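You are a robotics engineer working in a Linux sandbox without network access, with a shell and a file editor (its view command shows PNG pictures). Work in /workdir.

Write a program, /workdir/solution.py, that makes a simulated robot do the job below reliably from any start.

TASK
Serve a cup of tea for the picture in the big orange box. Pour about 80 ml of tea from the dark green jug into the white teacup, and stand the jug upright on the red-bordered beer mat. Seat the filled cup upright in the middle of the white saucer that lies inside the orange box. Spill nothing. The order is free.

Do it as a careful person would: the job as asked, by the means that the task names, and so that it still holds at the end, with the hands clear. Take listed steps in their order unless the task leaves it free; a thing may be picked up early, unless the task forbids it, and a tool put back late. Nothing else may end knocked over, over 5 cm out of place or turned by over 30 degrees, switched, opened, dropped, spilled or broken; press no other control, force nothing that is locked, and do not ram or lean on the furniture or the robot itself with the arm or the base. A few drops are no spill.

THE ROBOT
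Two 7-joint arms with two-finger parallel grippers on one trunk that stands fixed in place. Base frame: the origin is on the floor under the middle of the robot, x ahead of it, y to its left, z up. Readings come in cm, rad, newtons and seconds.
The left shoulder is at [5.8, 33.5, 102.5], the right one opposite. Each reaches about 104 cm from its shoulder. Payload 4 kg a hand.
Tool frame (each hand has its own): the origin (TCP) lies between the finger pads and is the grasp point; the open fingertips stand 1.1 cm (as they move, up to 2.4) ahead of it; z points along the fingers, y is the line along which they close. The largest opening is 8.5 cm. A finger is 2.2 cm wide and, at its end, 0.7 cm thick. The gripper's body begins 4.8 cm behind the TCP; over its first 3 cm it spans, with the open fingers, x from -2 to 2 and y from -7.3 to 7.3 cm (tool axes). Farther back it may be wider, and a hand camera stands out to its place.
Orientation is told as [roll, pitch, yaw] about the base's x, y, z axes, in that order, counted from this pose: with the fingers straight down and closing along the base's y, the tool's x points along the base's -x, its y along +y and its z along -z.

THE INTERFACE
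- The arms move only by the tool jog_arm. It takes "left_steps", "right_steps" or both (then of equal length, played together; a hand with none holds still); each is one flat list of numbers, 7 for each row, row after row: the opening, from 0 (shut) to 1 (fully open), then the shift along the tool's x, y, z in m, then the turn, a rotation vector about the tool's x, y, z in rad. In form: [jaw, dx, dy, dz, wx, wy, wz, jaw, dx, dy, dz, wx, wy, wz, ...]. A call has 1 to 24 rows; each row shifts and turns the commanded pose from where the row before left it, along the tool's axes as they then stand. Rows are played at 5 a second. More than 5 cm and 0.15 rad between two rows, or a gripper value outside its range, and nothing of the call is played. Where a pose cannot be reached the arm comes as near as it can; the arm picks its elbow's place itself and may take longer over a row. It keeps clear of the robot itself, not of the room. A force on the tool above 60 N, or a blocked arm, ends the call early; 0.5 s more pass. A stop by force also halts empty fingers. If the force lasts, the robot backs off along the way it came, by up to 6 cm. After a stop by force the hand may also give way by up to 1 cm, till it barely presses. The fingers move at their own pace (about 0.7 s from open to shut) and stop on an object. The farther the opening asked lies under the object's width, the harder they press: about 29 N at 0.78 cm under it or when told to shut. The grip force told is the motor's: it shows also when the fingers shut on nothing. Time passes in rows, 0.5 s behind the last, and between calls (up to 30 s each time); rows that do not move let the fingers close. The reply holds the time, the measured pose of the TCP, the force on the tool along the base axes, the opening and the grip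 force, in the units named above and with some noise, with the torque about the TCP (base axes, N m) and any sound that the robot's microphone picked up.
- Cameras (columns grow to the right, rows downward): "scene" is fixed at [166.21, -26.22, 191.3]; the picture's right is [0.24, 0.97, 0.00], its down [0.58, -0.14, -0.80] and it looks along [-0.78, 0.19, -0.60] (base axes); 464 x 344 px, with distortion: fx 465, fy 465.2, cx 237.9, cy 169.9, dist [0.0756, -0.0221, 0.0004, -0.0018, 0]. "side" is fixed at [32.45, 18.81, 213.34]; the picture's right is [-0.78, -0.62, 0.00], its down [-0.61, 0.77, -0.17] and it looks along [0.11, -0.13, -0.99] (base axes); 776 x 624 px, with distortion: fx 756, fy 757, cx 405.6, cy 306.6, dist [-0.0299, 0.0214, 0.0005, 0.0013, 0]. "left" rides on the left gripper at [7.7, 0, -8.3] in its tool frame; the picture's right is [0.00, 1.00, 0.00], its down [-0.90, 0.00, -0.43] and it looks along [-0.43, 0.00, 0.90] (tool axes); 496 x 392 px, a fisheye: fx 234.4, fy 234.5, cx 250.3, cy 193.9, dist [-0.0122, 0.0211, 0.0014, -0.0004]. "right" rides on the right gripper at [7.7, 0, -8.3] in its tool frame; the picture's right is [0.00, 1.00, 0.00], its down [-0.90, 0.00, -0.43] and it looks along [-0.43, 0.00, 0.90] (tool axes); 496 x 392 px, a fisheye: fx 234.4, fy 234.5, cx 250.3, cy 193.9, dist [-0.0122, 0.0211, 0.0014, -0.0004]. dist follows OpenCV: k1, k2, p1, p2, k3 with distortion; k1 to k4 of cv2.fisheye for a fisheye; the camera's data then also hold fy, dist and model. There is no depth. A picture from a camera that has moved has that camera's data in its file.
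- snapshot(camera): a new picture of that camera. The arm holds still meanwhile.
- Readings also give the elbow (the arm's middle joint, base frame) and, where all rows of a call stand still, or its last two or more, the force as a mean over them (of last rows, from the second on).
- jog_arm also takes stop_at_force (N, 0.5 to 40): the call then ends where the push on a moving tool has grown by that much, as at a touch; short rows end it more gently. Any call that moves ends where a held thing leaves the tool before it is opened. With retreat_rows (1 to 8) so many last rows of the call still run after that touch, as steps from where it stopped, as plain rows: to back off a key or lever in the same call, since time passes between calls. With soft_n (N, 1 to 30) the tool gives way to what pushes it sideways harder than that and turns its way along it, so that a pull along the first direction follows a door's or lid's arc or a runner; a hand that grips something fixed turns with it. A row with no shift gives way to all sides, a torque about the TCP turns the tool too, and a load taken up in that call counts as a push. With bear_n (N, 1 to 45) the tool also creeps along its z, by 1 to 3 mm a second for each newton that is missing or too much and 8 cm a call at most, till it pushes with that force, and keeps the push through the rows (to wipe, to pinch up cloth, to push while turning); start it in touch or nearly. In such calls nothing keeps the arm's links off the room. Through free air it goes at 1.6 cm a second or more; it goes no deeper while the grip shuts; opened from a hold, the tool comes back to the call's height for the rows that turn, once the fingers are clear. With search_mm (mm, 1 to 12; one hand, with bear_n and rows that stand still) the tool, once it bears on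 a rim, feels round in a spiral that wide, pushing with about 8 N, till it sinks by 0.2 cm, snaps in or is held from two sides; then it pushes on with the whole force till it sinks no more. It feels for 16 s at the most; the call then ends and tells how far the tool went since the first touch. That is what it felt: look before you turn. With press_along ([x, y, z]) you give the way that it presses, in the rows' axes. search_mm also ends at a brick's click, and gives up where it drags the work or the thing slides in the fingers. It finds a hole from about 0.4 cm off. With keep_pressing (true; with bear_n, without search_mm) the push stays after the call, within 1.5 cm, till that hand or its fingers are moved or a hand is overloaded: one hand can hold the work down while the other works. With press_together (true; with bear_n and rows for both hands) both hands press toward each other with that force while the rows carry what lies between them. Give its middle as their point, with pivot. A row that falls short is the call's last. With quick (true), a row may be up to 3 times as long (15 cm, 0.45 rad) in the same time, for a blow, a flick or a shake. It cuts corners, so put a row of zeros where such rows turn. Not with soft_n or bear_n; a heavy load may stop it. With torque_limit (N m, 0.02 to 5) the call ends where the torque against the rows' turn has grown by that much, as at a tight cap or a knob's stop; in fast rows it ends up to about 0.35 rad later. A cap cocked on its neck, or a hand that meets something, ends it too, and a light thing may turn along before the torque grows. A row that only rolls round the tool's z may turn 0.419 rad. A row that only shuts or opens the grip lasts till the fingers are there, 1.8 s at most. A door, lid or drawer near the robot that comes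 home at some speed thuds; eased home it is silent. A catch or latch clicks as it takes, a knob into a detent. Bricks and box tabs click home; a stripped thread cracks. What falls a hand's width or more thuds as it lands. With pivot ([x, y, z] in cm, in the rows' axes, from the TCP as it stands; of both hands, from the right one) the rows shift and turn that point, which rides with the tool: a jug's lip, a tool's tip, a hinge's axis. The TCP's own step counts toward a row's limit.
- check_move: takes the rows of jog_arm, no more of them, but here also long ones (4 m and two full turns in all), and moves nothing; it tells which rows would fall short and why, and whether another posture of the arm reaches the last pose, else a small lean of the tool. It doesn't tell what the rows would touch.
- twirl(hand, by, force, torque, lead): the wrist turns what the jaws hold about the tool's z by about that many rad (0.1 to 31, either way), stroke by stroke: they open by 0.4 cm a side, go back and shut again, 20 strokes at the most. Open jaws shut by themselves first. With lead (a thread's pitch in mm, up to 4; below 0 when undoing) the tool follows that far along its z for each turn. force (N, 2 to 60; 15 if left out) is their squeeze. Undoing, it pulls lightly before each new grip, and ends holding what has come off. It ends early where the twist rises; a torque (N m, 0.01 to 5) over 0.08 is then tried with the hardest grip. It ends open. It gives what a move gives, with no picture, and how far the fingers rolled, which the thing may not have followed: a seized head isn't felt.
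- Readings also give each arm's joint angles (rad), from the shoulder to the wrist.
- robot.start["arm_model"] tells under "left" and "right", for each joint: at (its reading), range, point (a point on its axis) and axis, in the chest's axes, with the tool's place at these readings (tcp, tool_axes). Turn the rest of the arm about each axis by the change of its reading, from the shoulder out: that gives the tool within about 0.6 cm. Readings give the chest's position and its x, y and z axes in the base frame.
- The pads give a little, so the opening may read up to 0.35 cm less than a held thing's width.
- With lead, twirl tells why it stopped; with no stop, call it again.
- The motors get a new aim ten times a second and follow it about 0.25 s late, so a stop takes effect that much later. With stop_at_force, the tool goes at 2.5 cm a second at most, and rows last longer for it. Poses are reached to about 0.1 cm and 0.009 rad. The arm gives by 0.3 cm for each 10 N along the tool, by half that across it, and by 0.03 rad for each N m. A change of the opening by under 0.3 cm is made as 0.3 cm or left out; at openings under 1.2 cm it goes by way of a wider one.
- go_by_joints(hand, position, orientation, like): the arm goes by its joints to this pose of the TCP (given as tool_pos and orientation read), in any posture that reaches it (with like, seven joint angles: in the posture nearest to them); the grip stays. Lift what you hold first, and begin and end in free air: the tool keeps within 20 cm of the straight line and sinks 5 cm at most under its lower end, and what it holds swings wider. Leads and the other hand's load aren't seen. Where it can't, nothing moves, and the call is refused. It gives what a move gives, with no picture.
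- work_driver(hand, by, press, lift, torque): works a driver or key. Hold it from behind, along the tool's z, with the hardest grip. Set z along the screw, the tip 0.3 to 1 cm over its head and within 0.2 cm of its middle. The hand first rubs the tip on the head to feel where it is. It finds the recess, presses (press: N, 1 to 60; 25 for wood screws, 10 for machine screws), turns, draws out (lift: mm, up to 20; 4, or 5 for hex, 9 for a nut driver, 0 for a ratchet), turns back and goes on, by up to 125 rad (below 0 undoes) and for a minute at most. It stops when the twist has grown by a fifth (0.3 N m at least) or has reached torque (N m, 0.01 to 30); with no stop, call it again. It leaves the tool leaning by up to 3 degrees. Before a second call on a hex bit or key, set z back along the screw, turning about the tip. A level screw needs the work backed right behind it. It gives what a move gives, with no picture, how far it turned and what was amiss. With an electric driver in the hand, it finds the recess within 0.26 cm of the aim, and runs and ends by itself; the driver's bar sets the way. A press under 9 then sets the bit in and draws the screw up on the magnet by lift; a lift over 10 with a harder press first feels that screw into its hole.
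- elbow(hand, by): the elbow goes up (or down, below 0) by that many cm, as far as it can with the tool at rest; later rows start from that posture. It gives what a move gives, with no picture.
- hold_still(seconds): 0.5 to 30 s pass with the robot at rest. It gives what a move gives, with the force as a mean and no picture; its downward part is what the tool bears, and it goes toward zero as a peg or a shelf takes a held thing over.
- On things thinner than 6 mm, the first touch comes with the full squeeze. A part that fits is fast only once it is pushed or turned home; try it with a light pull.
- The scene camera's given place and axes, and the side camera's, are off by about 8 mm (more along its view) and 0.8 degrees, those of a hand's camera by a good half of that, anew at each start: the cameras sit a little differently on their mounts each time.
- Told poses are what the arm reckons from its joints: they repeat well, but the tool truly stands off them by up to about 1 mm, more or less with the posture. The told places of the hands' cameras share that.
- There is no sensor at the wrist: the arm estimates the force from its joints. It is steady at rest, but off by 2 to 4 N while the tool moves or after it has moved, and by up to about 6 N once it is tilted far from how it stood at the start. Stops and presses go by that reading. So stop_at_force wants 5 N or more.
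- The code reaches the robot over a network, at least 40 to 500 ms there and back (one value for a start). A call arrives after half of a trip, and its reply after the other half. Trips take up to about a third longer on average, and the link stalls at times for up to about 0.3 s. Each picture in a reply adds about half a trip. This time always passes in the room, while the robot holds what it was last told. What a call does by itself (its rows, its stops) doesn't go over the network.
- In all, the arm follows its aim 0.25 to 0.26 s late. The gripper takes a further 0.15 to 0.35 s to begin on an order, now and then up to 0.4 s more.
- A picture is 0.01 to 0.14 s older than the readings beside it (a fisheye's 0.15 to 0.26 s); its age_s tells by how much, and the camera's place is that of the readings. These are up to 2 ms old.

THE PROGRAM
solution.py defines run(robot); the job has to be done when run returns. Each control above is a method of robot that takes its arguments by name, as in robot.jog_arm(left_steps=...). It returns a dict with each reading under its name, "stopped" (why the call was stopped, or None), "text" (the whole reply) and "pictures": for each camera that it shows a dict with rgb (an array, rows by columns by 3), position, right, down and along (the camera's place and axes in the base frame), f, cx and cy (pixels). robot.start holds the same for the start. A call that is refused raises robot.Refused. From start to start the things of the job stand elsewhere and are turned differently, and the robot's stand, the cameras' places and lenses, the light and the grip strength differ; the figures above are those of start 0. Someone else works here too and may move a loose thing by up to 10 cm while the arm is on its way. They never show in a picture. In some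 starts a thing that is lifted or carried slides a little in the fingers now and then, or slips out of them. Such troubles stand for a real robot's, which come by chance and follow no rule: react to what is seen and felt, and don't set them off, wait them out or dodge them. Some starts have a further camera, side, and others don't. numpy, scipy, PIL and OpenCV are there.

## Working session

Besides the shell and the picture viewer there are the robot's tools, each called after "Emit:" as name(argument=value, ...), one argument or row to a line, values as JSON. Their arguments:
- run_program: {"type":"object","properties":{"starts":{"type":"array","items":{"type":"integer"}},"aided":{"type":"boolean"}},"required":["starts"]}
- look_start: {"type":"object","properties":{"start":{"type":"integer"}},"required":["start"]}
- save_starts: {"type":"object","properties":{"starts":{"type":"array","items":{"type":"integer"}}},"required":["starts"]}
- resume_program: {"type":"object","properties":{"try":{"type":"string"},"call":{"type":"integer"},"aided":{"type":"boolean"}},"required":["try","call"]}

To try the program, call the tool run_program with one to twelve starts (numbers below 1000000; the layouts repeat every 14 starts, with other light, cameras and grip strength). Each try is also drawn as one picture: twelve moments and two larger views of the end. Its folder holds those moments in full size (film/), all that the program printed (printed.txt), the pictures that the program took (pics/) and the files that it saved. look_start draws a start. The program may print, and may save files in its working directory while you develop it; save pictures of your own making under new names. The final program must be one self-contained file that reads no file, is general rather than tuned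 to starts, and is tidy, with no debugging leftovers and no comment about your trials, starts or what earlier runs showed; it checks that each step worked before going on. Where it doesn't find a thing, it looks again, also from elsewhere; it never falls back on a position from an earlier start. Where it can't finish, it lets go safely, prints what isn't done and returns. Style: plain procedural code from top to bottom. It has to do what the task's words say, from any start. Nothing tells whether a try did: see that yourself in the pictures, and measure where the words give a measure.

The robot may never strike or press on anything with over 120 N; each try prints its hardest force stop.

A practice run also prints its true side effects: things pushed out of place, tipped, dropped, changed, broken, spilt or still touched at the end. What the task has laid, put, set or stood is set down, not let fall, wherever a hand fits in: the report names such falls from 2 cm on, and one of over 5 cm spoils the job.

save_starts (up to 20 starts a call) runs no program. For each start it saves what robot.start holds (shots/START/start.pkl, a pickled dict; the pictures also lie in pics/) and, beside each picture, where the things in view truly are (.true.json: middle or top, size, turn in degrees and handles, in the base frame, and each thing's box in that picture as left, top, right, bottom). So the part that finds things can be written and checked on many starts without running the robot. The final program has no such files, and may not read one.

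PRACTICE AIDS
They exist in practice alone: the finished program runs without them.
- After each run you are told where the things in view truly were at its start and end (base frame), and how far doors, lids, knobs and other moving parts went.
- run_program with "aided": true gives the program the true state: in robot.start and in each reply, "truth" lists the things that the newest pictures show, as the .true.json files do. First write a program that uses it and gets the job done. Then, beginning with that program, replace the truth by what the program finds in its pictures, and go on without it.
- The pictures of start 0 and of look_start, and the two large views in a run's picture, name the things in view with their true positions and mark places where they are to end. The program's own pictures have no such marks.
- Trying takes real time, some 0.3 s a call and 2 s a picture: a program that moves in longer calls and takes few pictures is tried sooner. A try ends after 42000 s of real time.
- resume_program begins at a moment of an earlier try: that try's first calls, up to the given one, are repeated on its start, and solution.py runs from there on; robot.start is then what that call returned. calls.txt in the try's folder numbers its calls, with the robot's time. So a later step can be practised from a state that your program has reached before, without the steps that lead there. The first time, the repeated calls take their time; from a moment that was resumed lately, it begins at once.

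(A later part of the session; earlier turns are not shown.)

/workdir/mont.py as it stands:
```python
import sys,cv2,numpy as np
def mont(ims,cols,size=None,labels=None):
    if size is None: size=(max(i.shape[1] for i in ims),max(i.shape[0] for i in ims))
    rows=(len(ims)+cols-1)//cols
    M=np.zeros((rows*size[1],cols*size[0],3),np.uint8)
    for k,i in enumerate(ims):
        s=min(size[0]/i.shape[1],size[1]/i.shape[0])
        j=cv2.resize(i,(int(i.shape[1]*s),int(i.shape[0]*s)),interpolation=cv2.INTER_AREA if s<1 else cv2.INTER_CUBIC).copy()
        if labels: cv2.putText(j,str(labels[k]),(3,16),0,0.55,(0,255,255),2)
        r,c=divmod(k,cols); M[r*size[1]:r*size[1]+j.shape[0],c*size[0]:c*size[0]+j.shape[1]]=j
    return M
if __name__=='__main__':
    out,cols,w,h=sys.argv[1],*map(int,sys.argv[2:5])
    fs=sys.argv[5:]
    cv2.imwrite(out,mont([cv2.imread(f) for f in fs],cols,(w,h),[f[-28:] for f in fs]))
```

View /workdir/my/a.png

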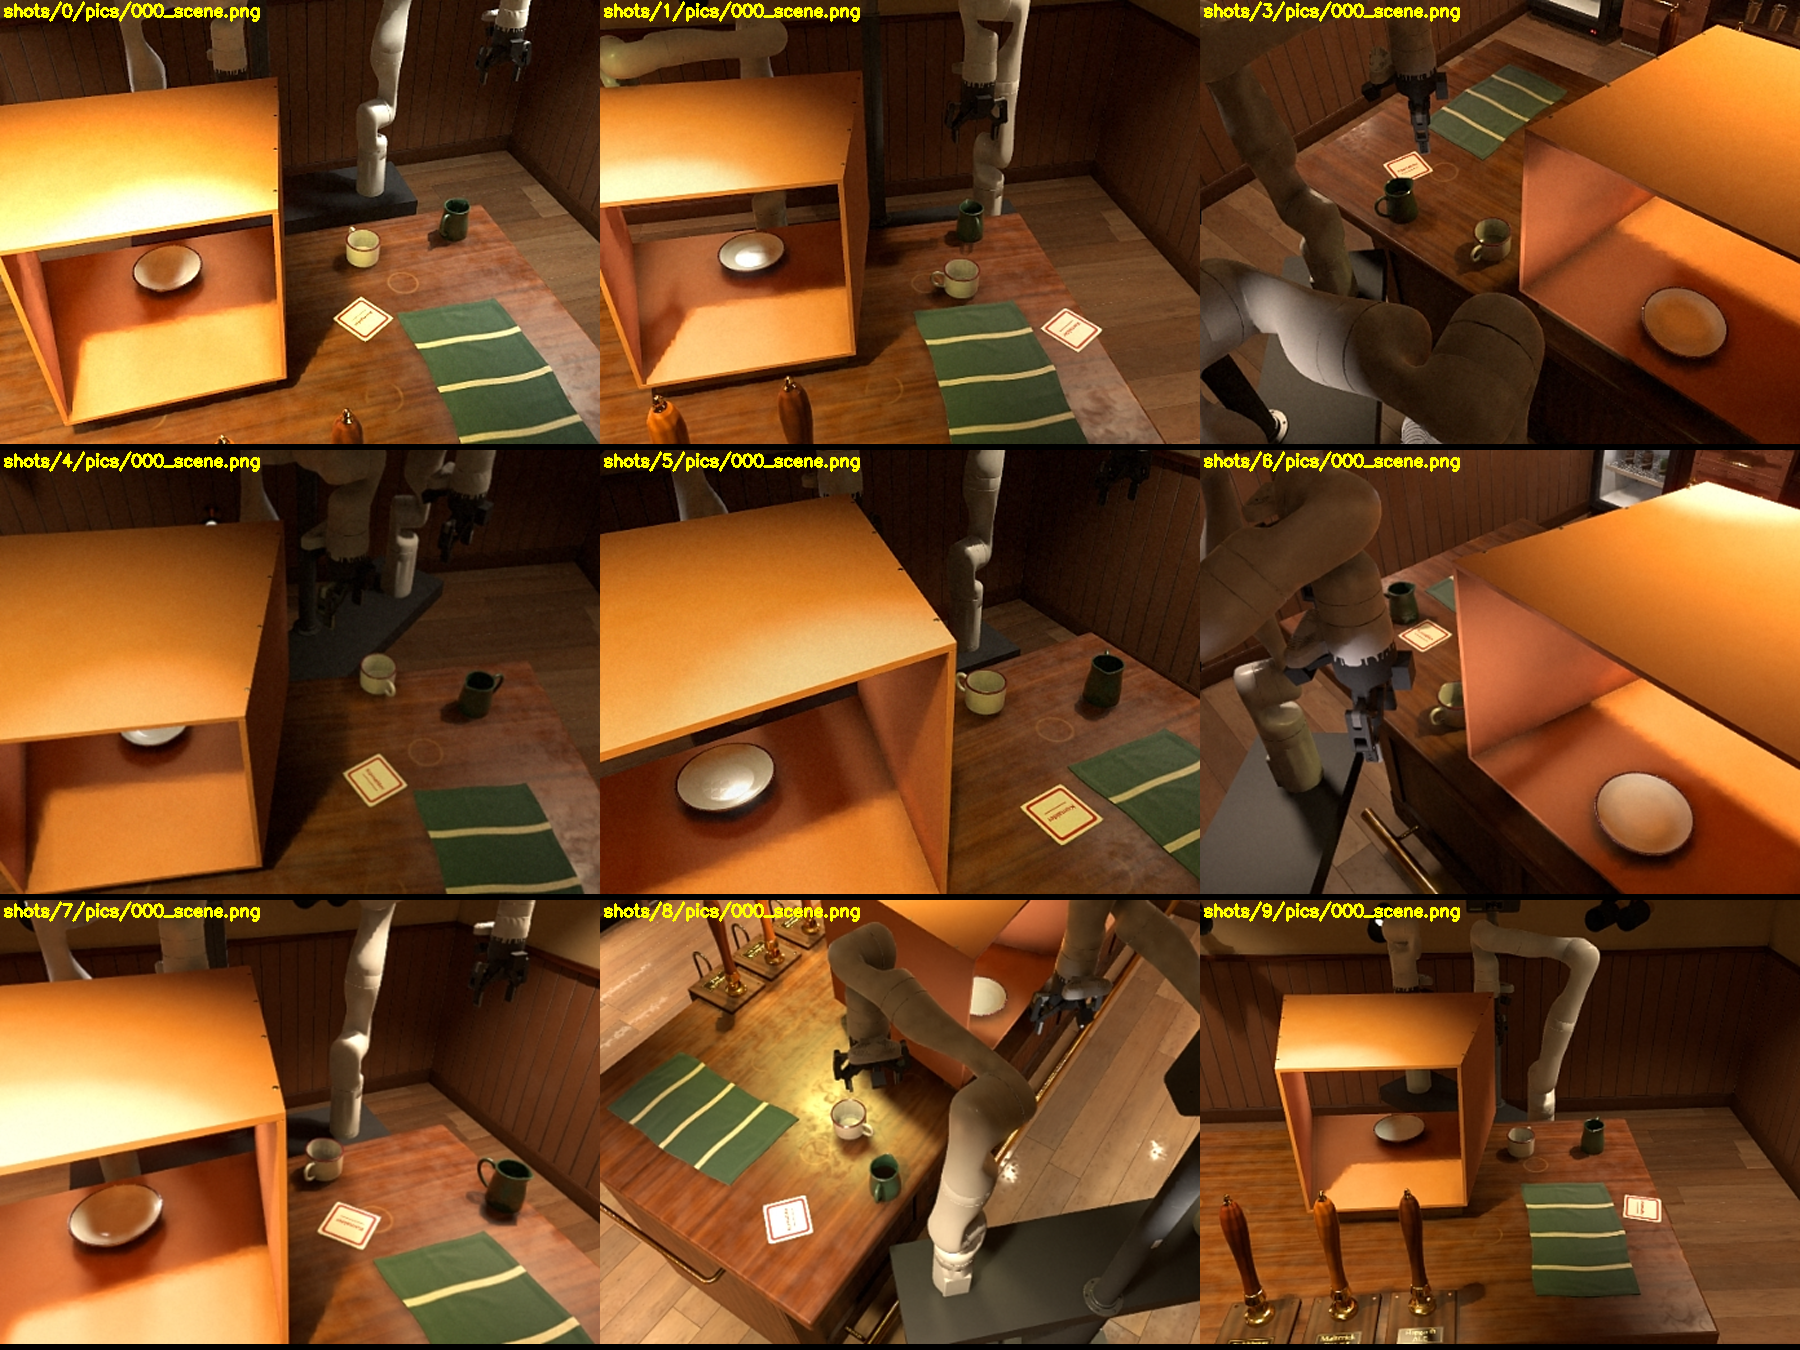

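View /workdir/my/b.png

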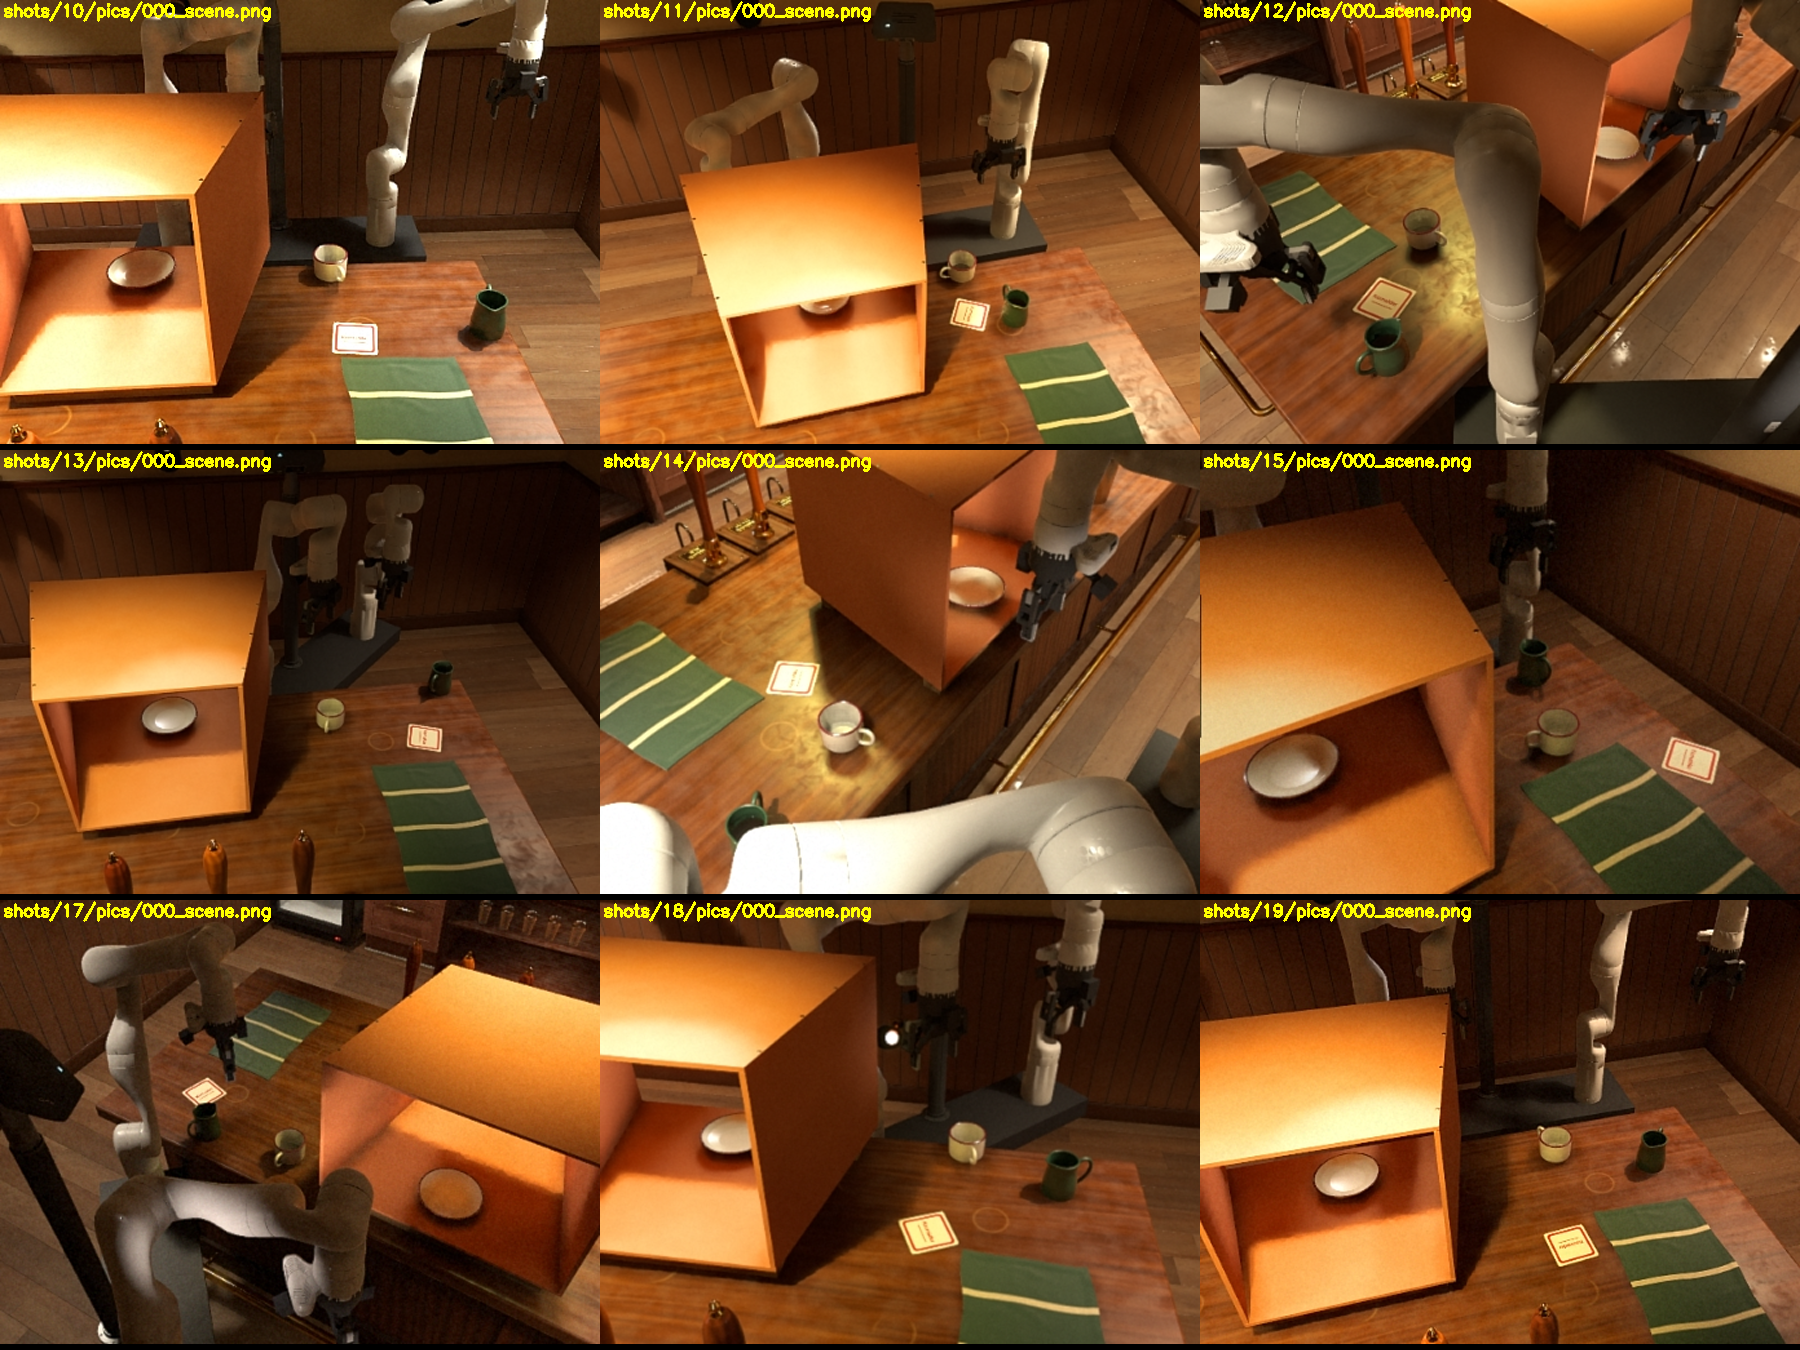

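```bash
cd /workdir; python3 mont.py my/a.png 4 480 390 shots/{0,1,3,4,5,6,7,8,9,10,11,12,13,14,15,17}/pics/000_side.png
python3 mont.py my/b.png 4 480 380 shots/{1,3,4,6,8,9,11,12}/pics/000_{left,right}.png
```

```text
(no output)
```

View /workdir/my/a.png

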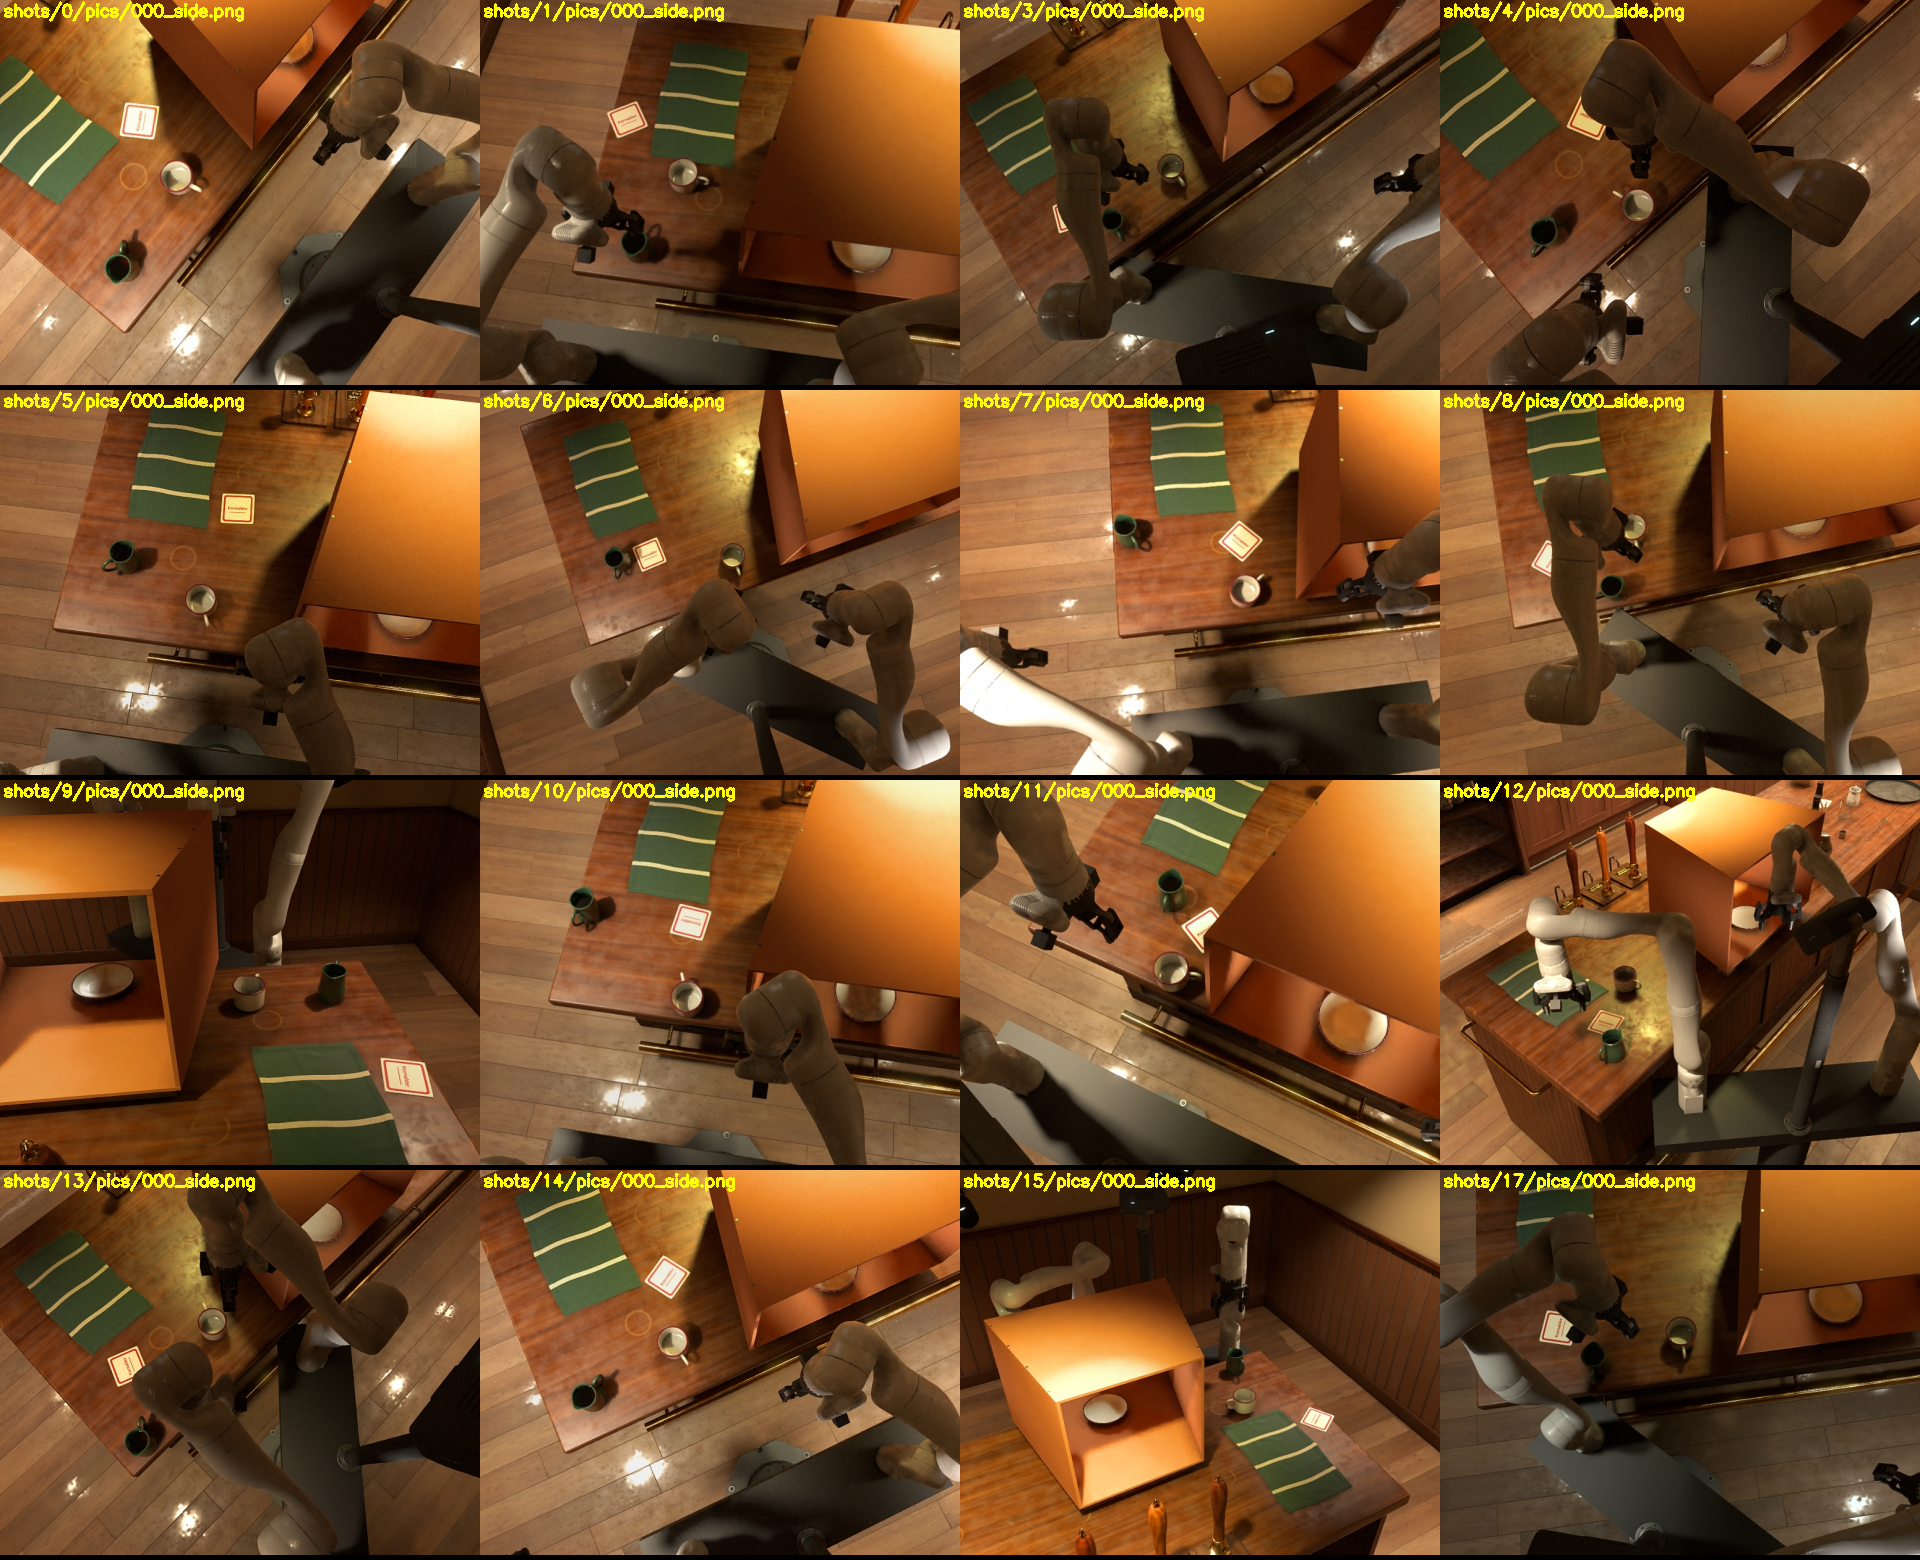

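View /workdir/my/b.png

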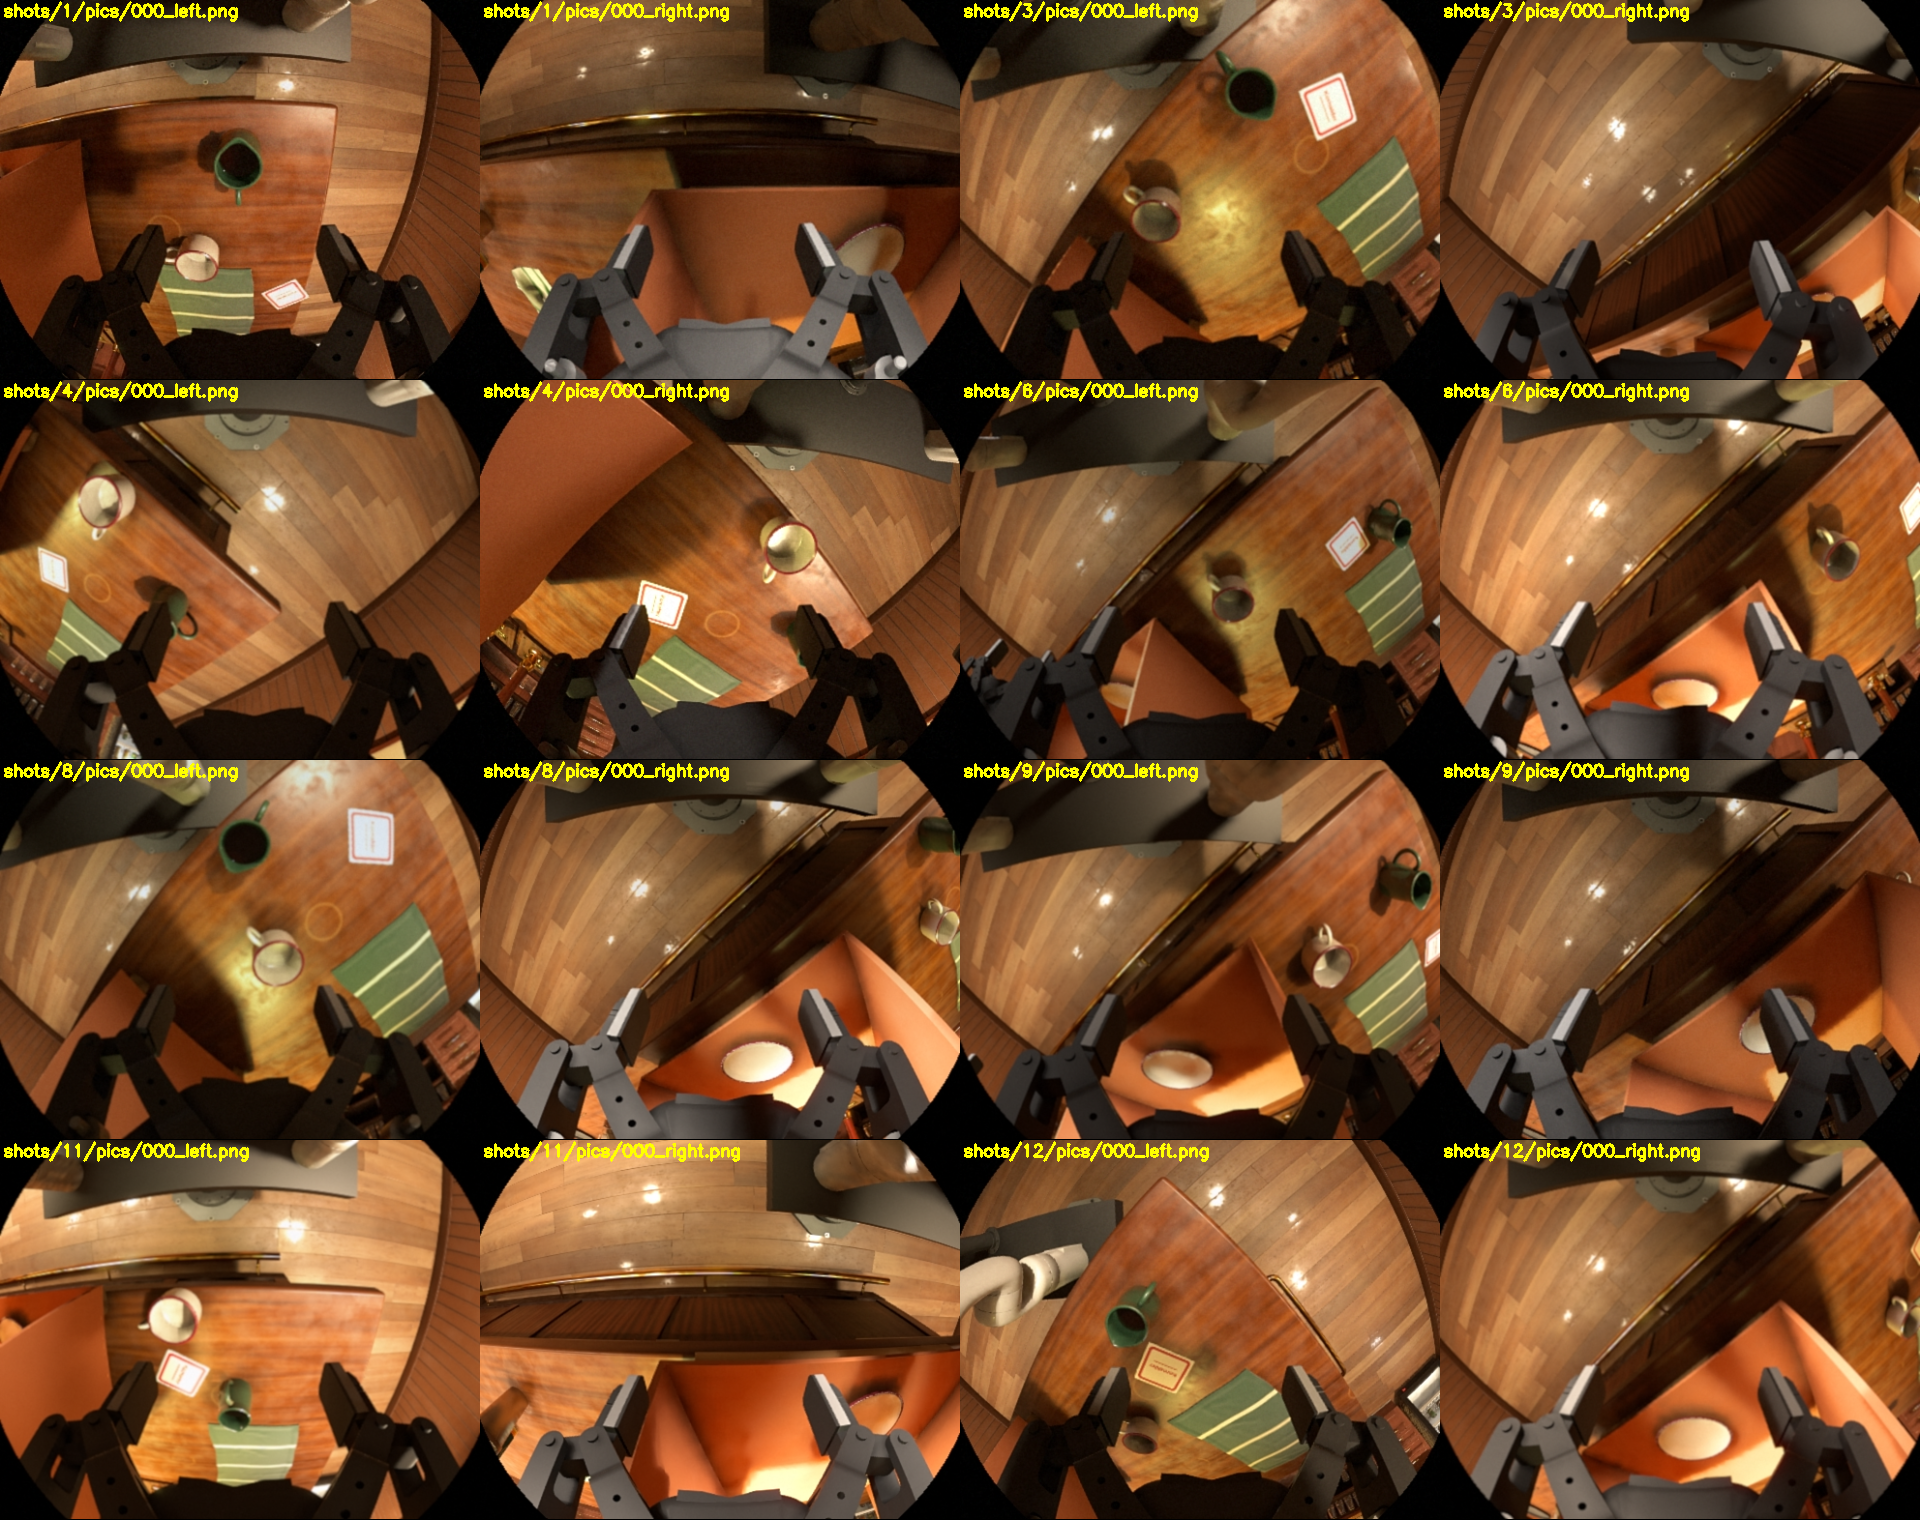

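```bash
cd /workdir; cat > truth.py <<'E'
import json,glob,os,pickle,numpy as np
def truth(s):
    T={}
    for f in glob.glob(f'shots/{s}/pics/*.true.json'):
        for th in json.load(open(f))['things']: T[th['name']]=th
    return T
def start(s): return pickle.load(open(f'shots/{s}/start.pkl','rb'))
E
python3 -c "
from truth import *
for s in [0,1,3,4,5,6,7,8,9,10,11,12,13]:
    T=truth(s); sa=np.array(T['saucer']['centre'][:2]); a=np.radians(T['saucer']['yaw']+90)
    R=np.array([[np.cos(a),np.sin(a)],[-np.sin(a),np.cos(a)]])
    f=lambda p:np.round(R@(np.array(p[:2])-sa),1)
    print(s,'ang',np.degrees(a),'base',f([0,0]),'Lsh',f([5.8,33.5]),'Rsh',f([5.8,-33.5]),*[(n[-3:],*map(float,f(T[n]['centre'])),round((T[n]['yaw']-np.degrees(a)+180)%360-180)) for n in ['water jug','teacup','beer mat']])
"
cat shots/0/pics/000_left.json; python3 -c "
import cv2
i=cv2.imread('/workdir/shots/0/pics/000_side.png');a=cv2.resize(i[370:470,150:250],None,fx=7,fy=7,interpolation=cv2.INTER_CUBIC);b=cv2.resize(i[240:340,245:345],None,fx=7,fy=7,interpolation=cv2.INTER_CUBIC)
i=cv2.imread('/workdir/shots/9/pics/000_side.png');c=cv2.resize(i[280:380,490:590],None,fx=7,fy=7,interpolation=cv2.INTER_CUBIC)
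i=cv2.imread('/workdir/shots/7/pics/000_scene.png');d=cv2.resize(i[170:270,340:440],None,fx=7,fy=7,interpolation=cv2.INTER_CUBIC)
import numpy as np
cv2.imwrite('/workdir/my/a.png',np.vstack([np.hstack([a,b]),np.hstack([c,d])]))"
```

```text
0 ang 0.0 base [-62.  34.] Lsh [-56.2  67.5] Rsh [-56.2   0.5] ('jug', -3.8, 69.6, -57) ('cup', -2.4, 45.2, -170) ('mat', 18.0, 39.6, -59)
1 ang 0.0 base [-42.   35.7] Lsh [-36.2  69.2] Rsh [-36.2   2.2] ('jug', -5.4, 54.1, 0) ('cup', 13.2, 44.4, -98) ('mat', 30.3, 65.7, -57)
3 ang 45.0 base [-52.   54.7] Lsh [-24.2  74.2] Rsh [-71.6  26.9] ('jug', -8.8, 65.5, 172) ('cup', -4.6, 41.9, -180) ('mat', 4.9, 75.9, -16)
4 ang -45.0 base [-52.   41.9] Lsh [-71.6  69.7] Rsh [-24.3  22.3] ('jug', -2.1, 70.3, 109) ('cup', -9.5, 49.3, 18) ('mat', 14.9, 43.1, 25)
5 ang 0.0 base [-57.   45.8] Lsh [-51.2  79.3] Rsh [-51.2  12.3] ('jug', 5.0, 74.7, 136) ('cup', -4.7, 50.7, -157) ('mat', 26.2, 45.9, -85)
6 ang 45.0 base [-57.   48.6] Lsh [-29.2  68.2] Rsh [-76.6  20.9] ('jug', 7.4, 78.8, 162) ('cup', -4.6, 41.9, -180) ('mat', 8.1, 68.7, -87)
7 ang 0.0 base [-52.   32.1] Lsh [-46.2  65.6] Rsh [-46.2  -1.4] ('jug', 12.5, 71.3, -154) ('cup', -6.2, 40.0, -56) ('mat', 9.2, 40.0, -138)
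8 ang 45.0 base [-57.   40.4] Lsh [-29.2  60. ] Rsh [-76.6  12.7] ('jug', -10.3, 59.0, 109) ('cup', 5.1, 48.8, -180) ('mat', 3.5, 75.4, -40)
9 ang 45.0 base [-57.  26.] Lsh [-29.2  45.6] Rsh [-76.6  -1.8] ('jug', 0.8, 57.6, 156) ('cup', 1.5, 36.1, 152) ('mat', 30.5, 64.9, -16)
10 ang 0.0 base [-58.2  30. ] Lsh [-52.4  63.5] Rsh [-52.4  -3.5] ('jug', 13.7, 75.1, 168) ('cup', -4.9, 43.6, 22) ('mat', 16.6, 46.5, 83)
11 ang 0.0 base [-45.8  35. ] Lsh [-40.   68.5] Rsh [-40.    1.5] ('jug', 12.2, 49.7, -168) ('cup', -4.7, 38.9, -77) ('mat', 9.8, 38.6, -29)
12 ang 45.0 base [-52.   44.1] Lsh [-24.3  63.7] Rsh [-71.6  16.3] ('jug', -3.3, 77.4, 98) ('cup', 14.1, 51.3, -174) ('mat', 8.3, 68.3, -162)
13 ang -45.0 base [-52.   44.5] Lsh [-71.6  72.3] Rsh [-24.2  24.9] ('jug', -9.3, 79.9, -46) ('cup', 1.7, 44.1, -21) ('mat', 9.8, 70.2, -20)
{"position": [21.46, 59.29, 129.61], "right": [0.0013, 1.0, -0.0008], "down": [0.9024, -0.0008, 0.4308], "along": [0.4308, -0.0013, -0.9024], "f": 234.4, "cx": 250.3, "cy": 193.9, "fy": 234.5, "dist": [-0.0122, 0.0211, 0.0014, -0.0004], "model": "fisheye", "age_s": 0.256}
```

View /workdir/my/a.png

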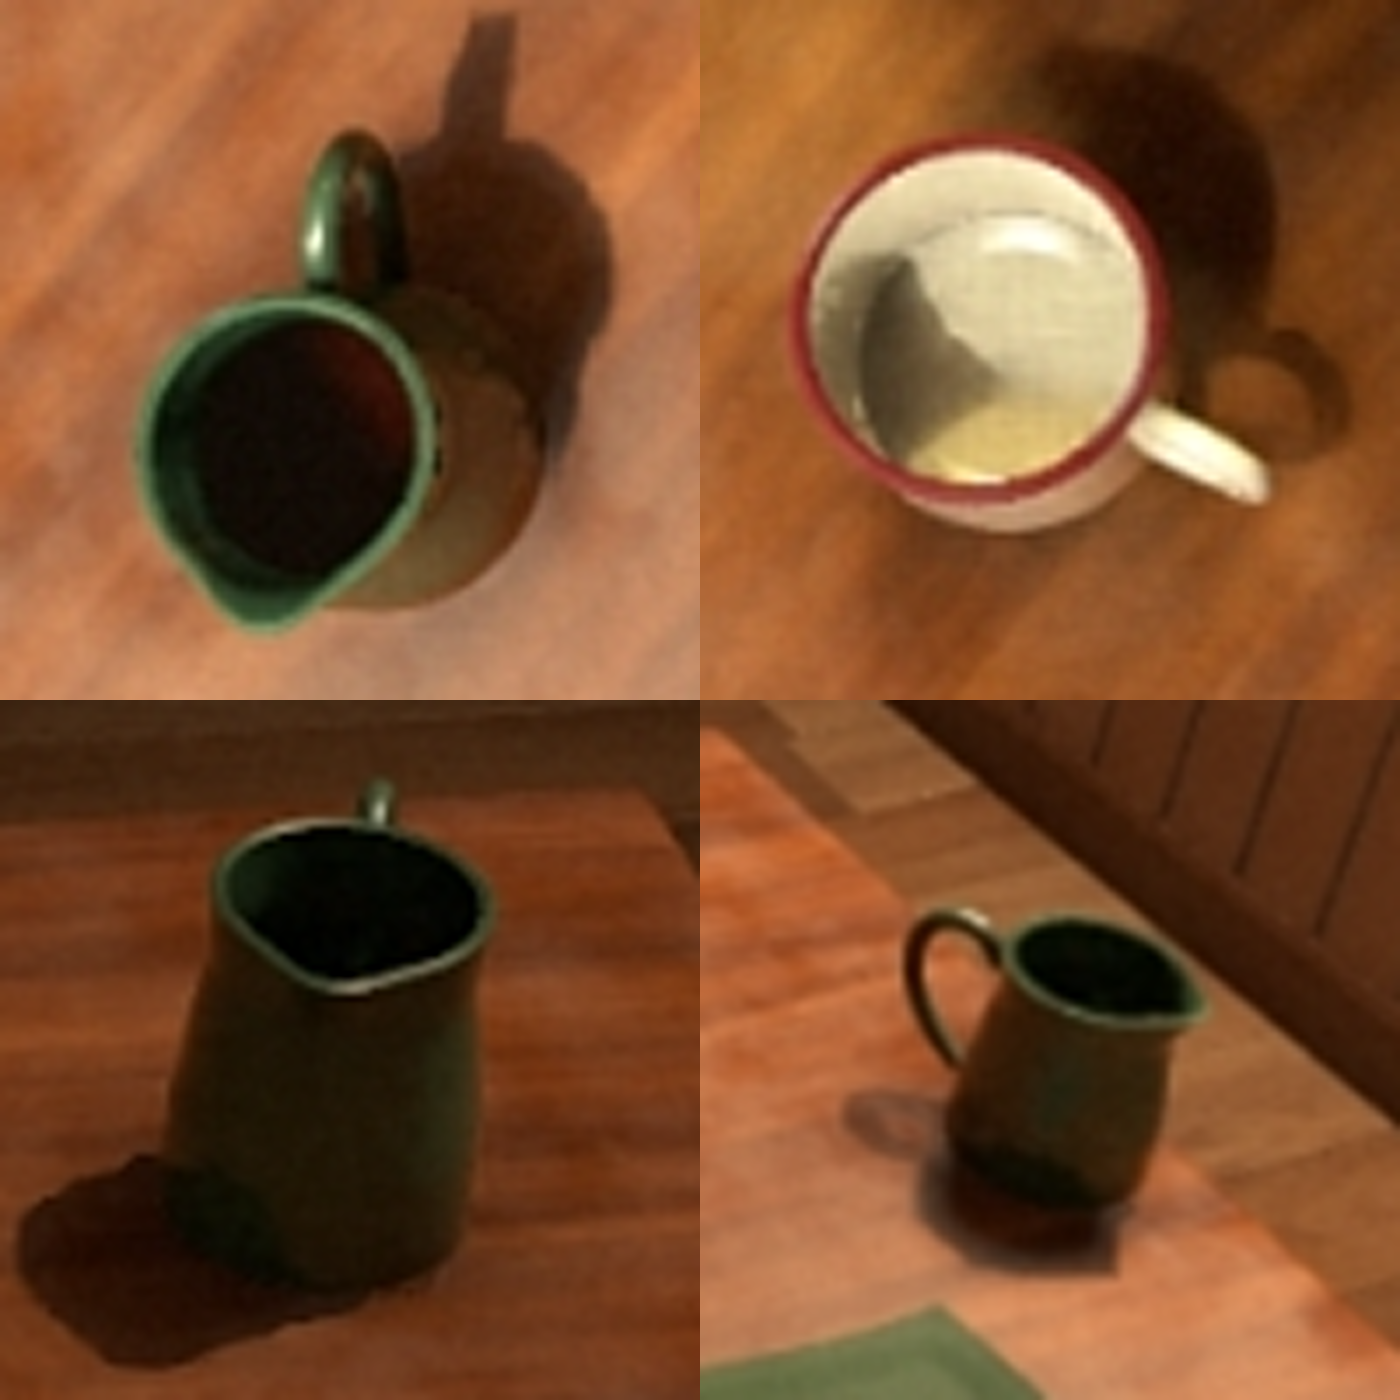

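Emit:
look_start(
  start=30,
)

```text
start 30: the simulator could not run this start; take another
```

```bash
cd /workdir; cat > lib0.py <<'E'
import numpy as np, cv2, pickle, json, time
from scipy.spatial.transform import Rotation as Rot
np.set_printoptions(precision=2,suppress=True,linewidth=200)
R0=np.diag([-1.,1,-1])
def rotm(v): return Rot.from_rotvec(v).as_matrix()
def rotv(R): return Rot.from_matrix(R).as_rotvec()
def Rz(a): return rotm([0,0,a])
def Ry(a): return rotm([0,a,0])
S={}
LOG=[]
def note(r,what=''):
    S.update({k:v for k,v in r.items() if k!='pictures'})
    LOG.append((what,{k:v for k,v in r.items()}))
    return r
def pose(h):
    return np.array(S[h+'_tool_pos'],float),Rot.from_euler('xyz',S[h+'_orientation']).as_matrix()@R0
def q(h): return np.array(S[h+'_joint angles'])
def hand(az,tilt):
    "fingers lean by tilt from straight down toward azimuth az; camera on the az side"
    return Rz(az)@Ry(-tilt)@Rz(np.pi)@R0
def rows(p,R,path,jaw):
    out=[]
    for p1,R1 in path:
        out.append([jaw,*(R.T@(p1-p)/100),*rotv(R.T@R1)]);p,R=p1,R1
    return out
def line(p,R,p1,R1,step=3,turn=0.12):
    w=rotv(R.T@R1);n=int(max(1,np.ceil(np.linalg.norm(p1-p)/step),np.ceil(np.linalg.norm(w)/turn)))
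    return [(p+(p1-p)*k/n,R@rotm(w*k/n)) for k in range(1,n+1)]
def move(robot,h,p1,R1,jaw,step=3,turn=0.12,per=24,**kw):
    p,R=pose(h)
    rw=rows(p,R,line(p,R,np.array(p1,float),R1,step,turn),jaw)
    for i in range(0,len(rw),per):
        r=note(robot.jog_arm(**{h+'_steps':[float(x) for row in rw[i:i+per] for x in row]},**kw),'jog '+h)
        if r['stopped']: print('STOP',r['stopped']);break
    p,R=pose(h)
    print('move',h,'err',p-p1,rotv(R1.T@R),'q',q(h),'F',S[h+'_contact_force'],'w',S[h+'_width'],S[h+'_grasp_force'],'t',S['time_s'])
    return r
def snap(robot,c): return note(robot.snapshot(camera=c),'snap '+c)['pictures'][c]
def thing(n):
    for w,r in LOG[::-1]:
        t=r.get('truth')
        if t:
            for th in (t['things'] if isinstance(t,dict) else t):
                if th['name']==n: return th
def dump(): pickle.dump(LOG,open('log.pkl','wb'))
E
cat > e1.py <<'E'
def run(robot):
    note(robot.start,'start')
    print(robot.start['truth'])
    try:
        j=thing('water jug');c=thing('teacup')
        J=np.array(j['centre']);C=np.array(c['centre'])
        D=R0
        r=move(robot,'left',[J[0]+4,J[1],118],D,1,per=3)
        print(r['text'],r.keys(),r['pictures'].keys())
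        snap(robot,'left')
        move(robot,'left',[J[0]+4,J[1],108],D,1,per=3);snap(robot,'left')
        r=note(robot.check_move(left_steps=[1,0,0,0,0,0,1.5,1,0,0,0,0,0,-3.0,1,-0.9,0,0,0,0,0]));print(r)
        move(robot,'left',[C[0]+4,C[1]+2,108],D,1,per=3);snap(robot,'left')
        move(robot,'left',[C[0],C[1],104],D,1,per=3);snap(robot,'left')
        move(robot,'left',[C[0],C[1]+8,118],D,1,per=3)
        move(robot,'left',[C[0],C[1]+8,118],Rz(-np.pi/2)@D,1,per=3)
        move(robot,'left',[C[0]-5,C[1]+8,118],hand(0,0),1,per=3);snap(robot,'left')
        move(robot,'left',[C[0]-10,C[1]+8,118],hand(0,0.8),1,per=3);snap(robot,'left')
        move(robot,'left',[J[0]-9,J[1],102],hand(0,1.0),1,per=3);snap(robot,'left')
        move(robot,'left',[J[0]-12,J[1],96.5],hand(0,1.3),1,per=3);r=snap(robot,'left')
        print(LOG[-1][1]['text'],LOG[-1][1]['truth'])
        move(robot,'left',[J[0]-12,J[1],105],hand(0,1.3),1,per=3)
    finally: dump()
E
cat lib0.py e1.py > solution.py
```

```text
(no output)
```

Emit:
run_program(
  starts=[0],
  aided=true,
)

```text
start 0: the program ran to its end; ended at 46 s after 40 calls; force stops 0; side effects: none; picture: runs/003_start0/film.png
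truly, at the start (base frame, cm): water jug middle [58.2, 35.6, 98.3], turned -57.0 degrees; teacup middle [59.6, 11.2, 97.1], turned -170.0 degrees; beer mat middle [80.0, 5.6, 94.1], turned -59.0 degrees; saucer middle [62.0, -34.0, 101.6], turned -90.0 degrees; viewing box middle [73.0, -34.0, 116.4], turned -90.0 degrees
truly, at the end (base frame, cm): water jug middle [58.2, 35.6, 98.3], turned -57.0 degrees; teacup middle [59.6, 11.2, 97.1], turned -170.0 degrees; beer mat middle [80.0, 5.6, 94.1], turned -59.0 degrees; saucer middle [62.0, -34.0, 101.6], turned -90.0 degrees; viewing box middle [73.0, -34.0, 116.4], turned -90.0 degrees
4.0, 94.2]}, {'name': 'saucer', 'centre': [62.0, -34.0, 101.6], 'size': [15.0, 14.6, 2.4], 'yaw': -90.0, 'tilt': 0, 'foot_top_z': [100.4, 102.8]}, {'name': 'viewing box', 'centre': [73.0, -34.0, 116.4], 'size': [57.0, 45.0, 44.9], 'yaw': -90.0, 'tilt': 0, 'foot_top_z': [94.0, 138.9]}, {'name': 'bar towel', 'centre': [101.2, 24.9, 94.3], 'corners': [[120.4, 13.3, 94.3], [121.3, 36.0, 94.3], [81.5, 35.8, 94.4], [80.6, 13.1, 94.3]], 'top_z': 94.5, 'own_corners': [[80.6, 13.1, 94.3], [120.4, 13.3, 94.3], [121.3, 36.0, 94.3], [81.5, 35.8, 94.4]], 'lies_open': 1.0}], 'pictures': {}}
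move left err [-0.2   1.44 -0.13] [0. 0. 0.] q [ 0.64  0.99  1.61  0.62 -1.24  2.05 -3.06] F [1.2, -0.3, -0.6] w 8.52 0.1 t 16.2
move left err [0.06 0.07 0.04] [ 0. -0.  0.] q [ 0.86  1.    1.6   0.93 -1.11  1.92 -2.98] F [0.4, -0.9, 0.0] w 8.52 0.0 t 17.9
move left err [-0.18 -1.7  -3.24] [ 0.   -0.01  0.01] q [ 0.63  0.8   1.35  0.63 -0.91  2.05 -3.06] F [1.1, -0.2, -0.4] w 8.52 0.1 t 20.9
move left err [ 0.04  0.1  -0.02] [-0. -0.  0.] q [ 0.28  0.71  0.18  0.39 -0.13  2.05 -1.78] F [0.4, -0.6, -1.0] w 8.52 0.0 t 27.5
move left err [-0.02 -0.11  0.04] [ 0.   -0.01 -0.  ] q [ 0.24  0.52 -0.08  0.73  0.04  1.9  -0.3 ] F [1.3, -1.1, -1.0] w 8.52 0.2 t 34.1
move left err [-0.05  0.05 -0.09] [ 0.01  0.   -0.01] q [ 0.34 -0.13 -0.19  1.85  0.53  0.77 -0.81] F [0.6, -3.0, 2.8] w 8.52 0.0 t 38.2
move left err [ 0.08 -0.07  0.03] [-0.01 -0.01 -0.  ] q [-1.11  0.01 -0.93  2.52  0.4  -0.4  -0.27] F [-2.4, -4.2, 0.1] w 8.52 0.1 t 43.5
move left err [ 2.98 -0.09  5.42] [-0.  -0.3  0. ] q [-1.1   0.02 -0.93  2.53  0.34 -0.42 -0.2 ] F [-1.7, -3.1, 3.1] w 8.52 0.2 t 44.8
taken [{'name': 'water jug', 'centre': [58.2, 35.6, 98.3], 'size': [10.5, 7.3, 8.6], 'yaw': -57.0, 'tilt': 0, 'foot_top_z': [94.0, 102.6], 'handles': [[60.6, 31.9, 99.5]]}, {'name': 'teacup', 'centre': [59.6, 11.2, 97.1], 'size': [11.4, 8.0, 6.2], 'yaw': -170.0, 'tilt': 0, 'foot_top_z': [94.0, 100.2]}, {'name': 'beer mat', 'centre': [80.0, 5.6, 94.1], 'size': [9.4, 9.4, 0.2], 'yaw': -59.0, 'tilt': 0, 'foot_top_z': [94.0, 94.2]}, {'name': 'saucer', 'centre': [62.0, -34.0, 101.6], 'size': [15.0, 14.6, 2.4], 'yaw': -90.0, 'tilt': 0, 'foot_top_z': [100.4, 102.8]}, {'name': 'viewing box', 'centre': [73.0, -34.0, 116.4], 'size': [57.0, 45.0, 44.9], 'yaw': -90.0, 'tilt': 0, 'foot_top_z': [94.0, 138.9]}]
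move left err [ 2.99 -0.08 -3.07] [-0.  -0.3  0. ] q [-1.1   0.02 -0.93  2.53  0.34 -0.42 -0.2 ] F [-1.7, -3.2, 3.2] w 8.52 0.1 t 46.1
```

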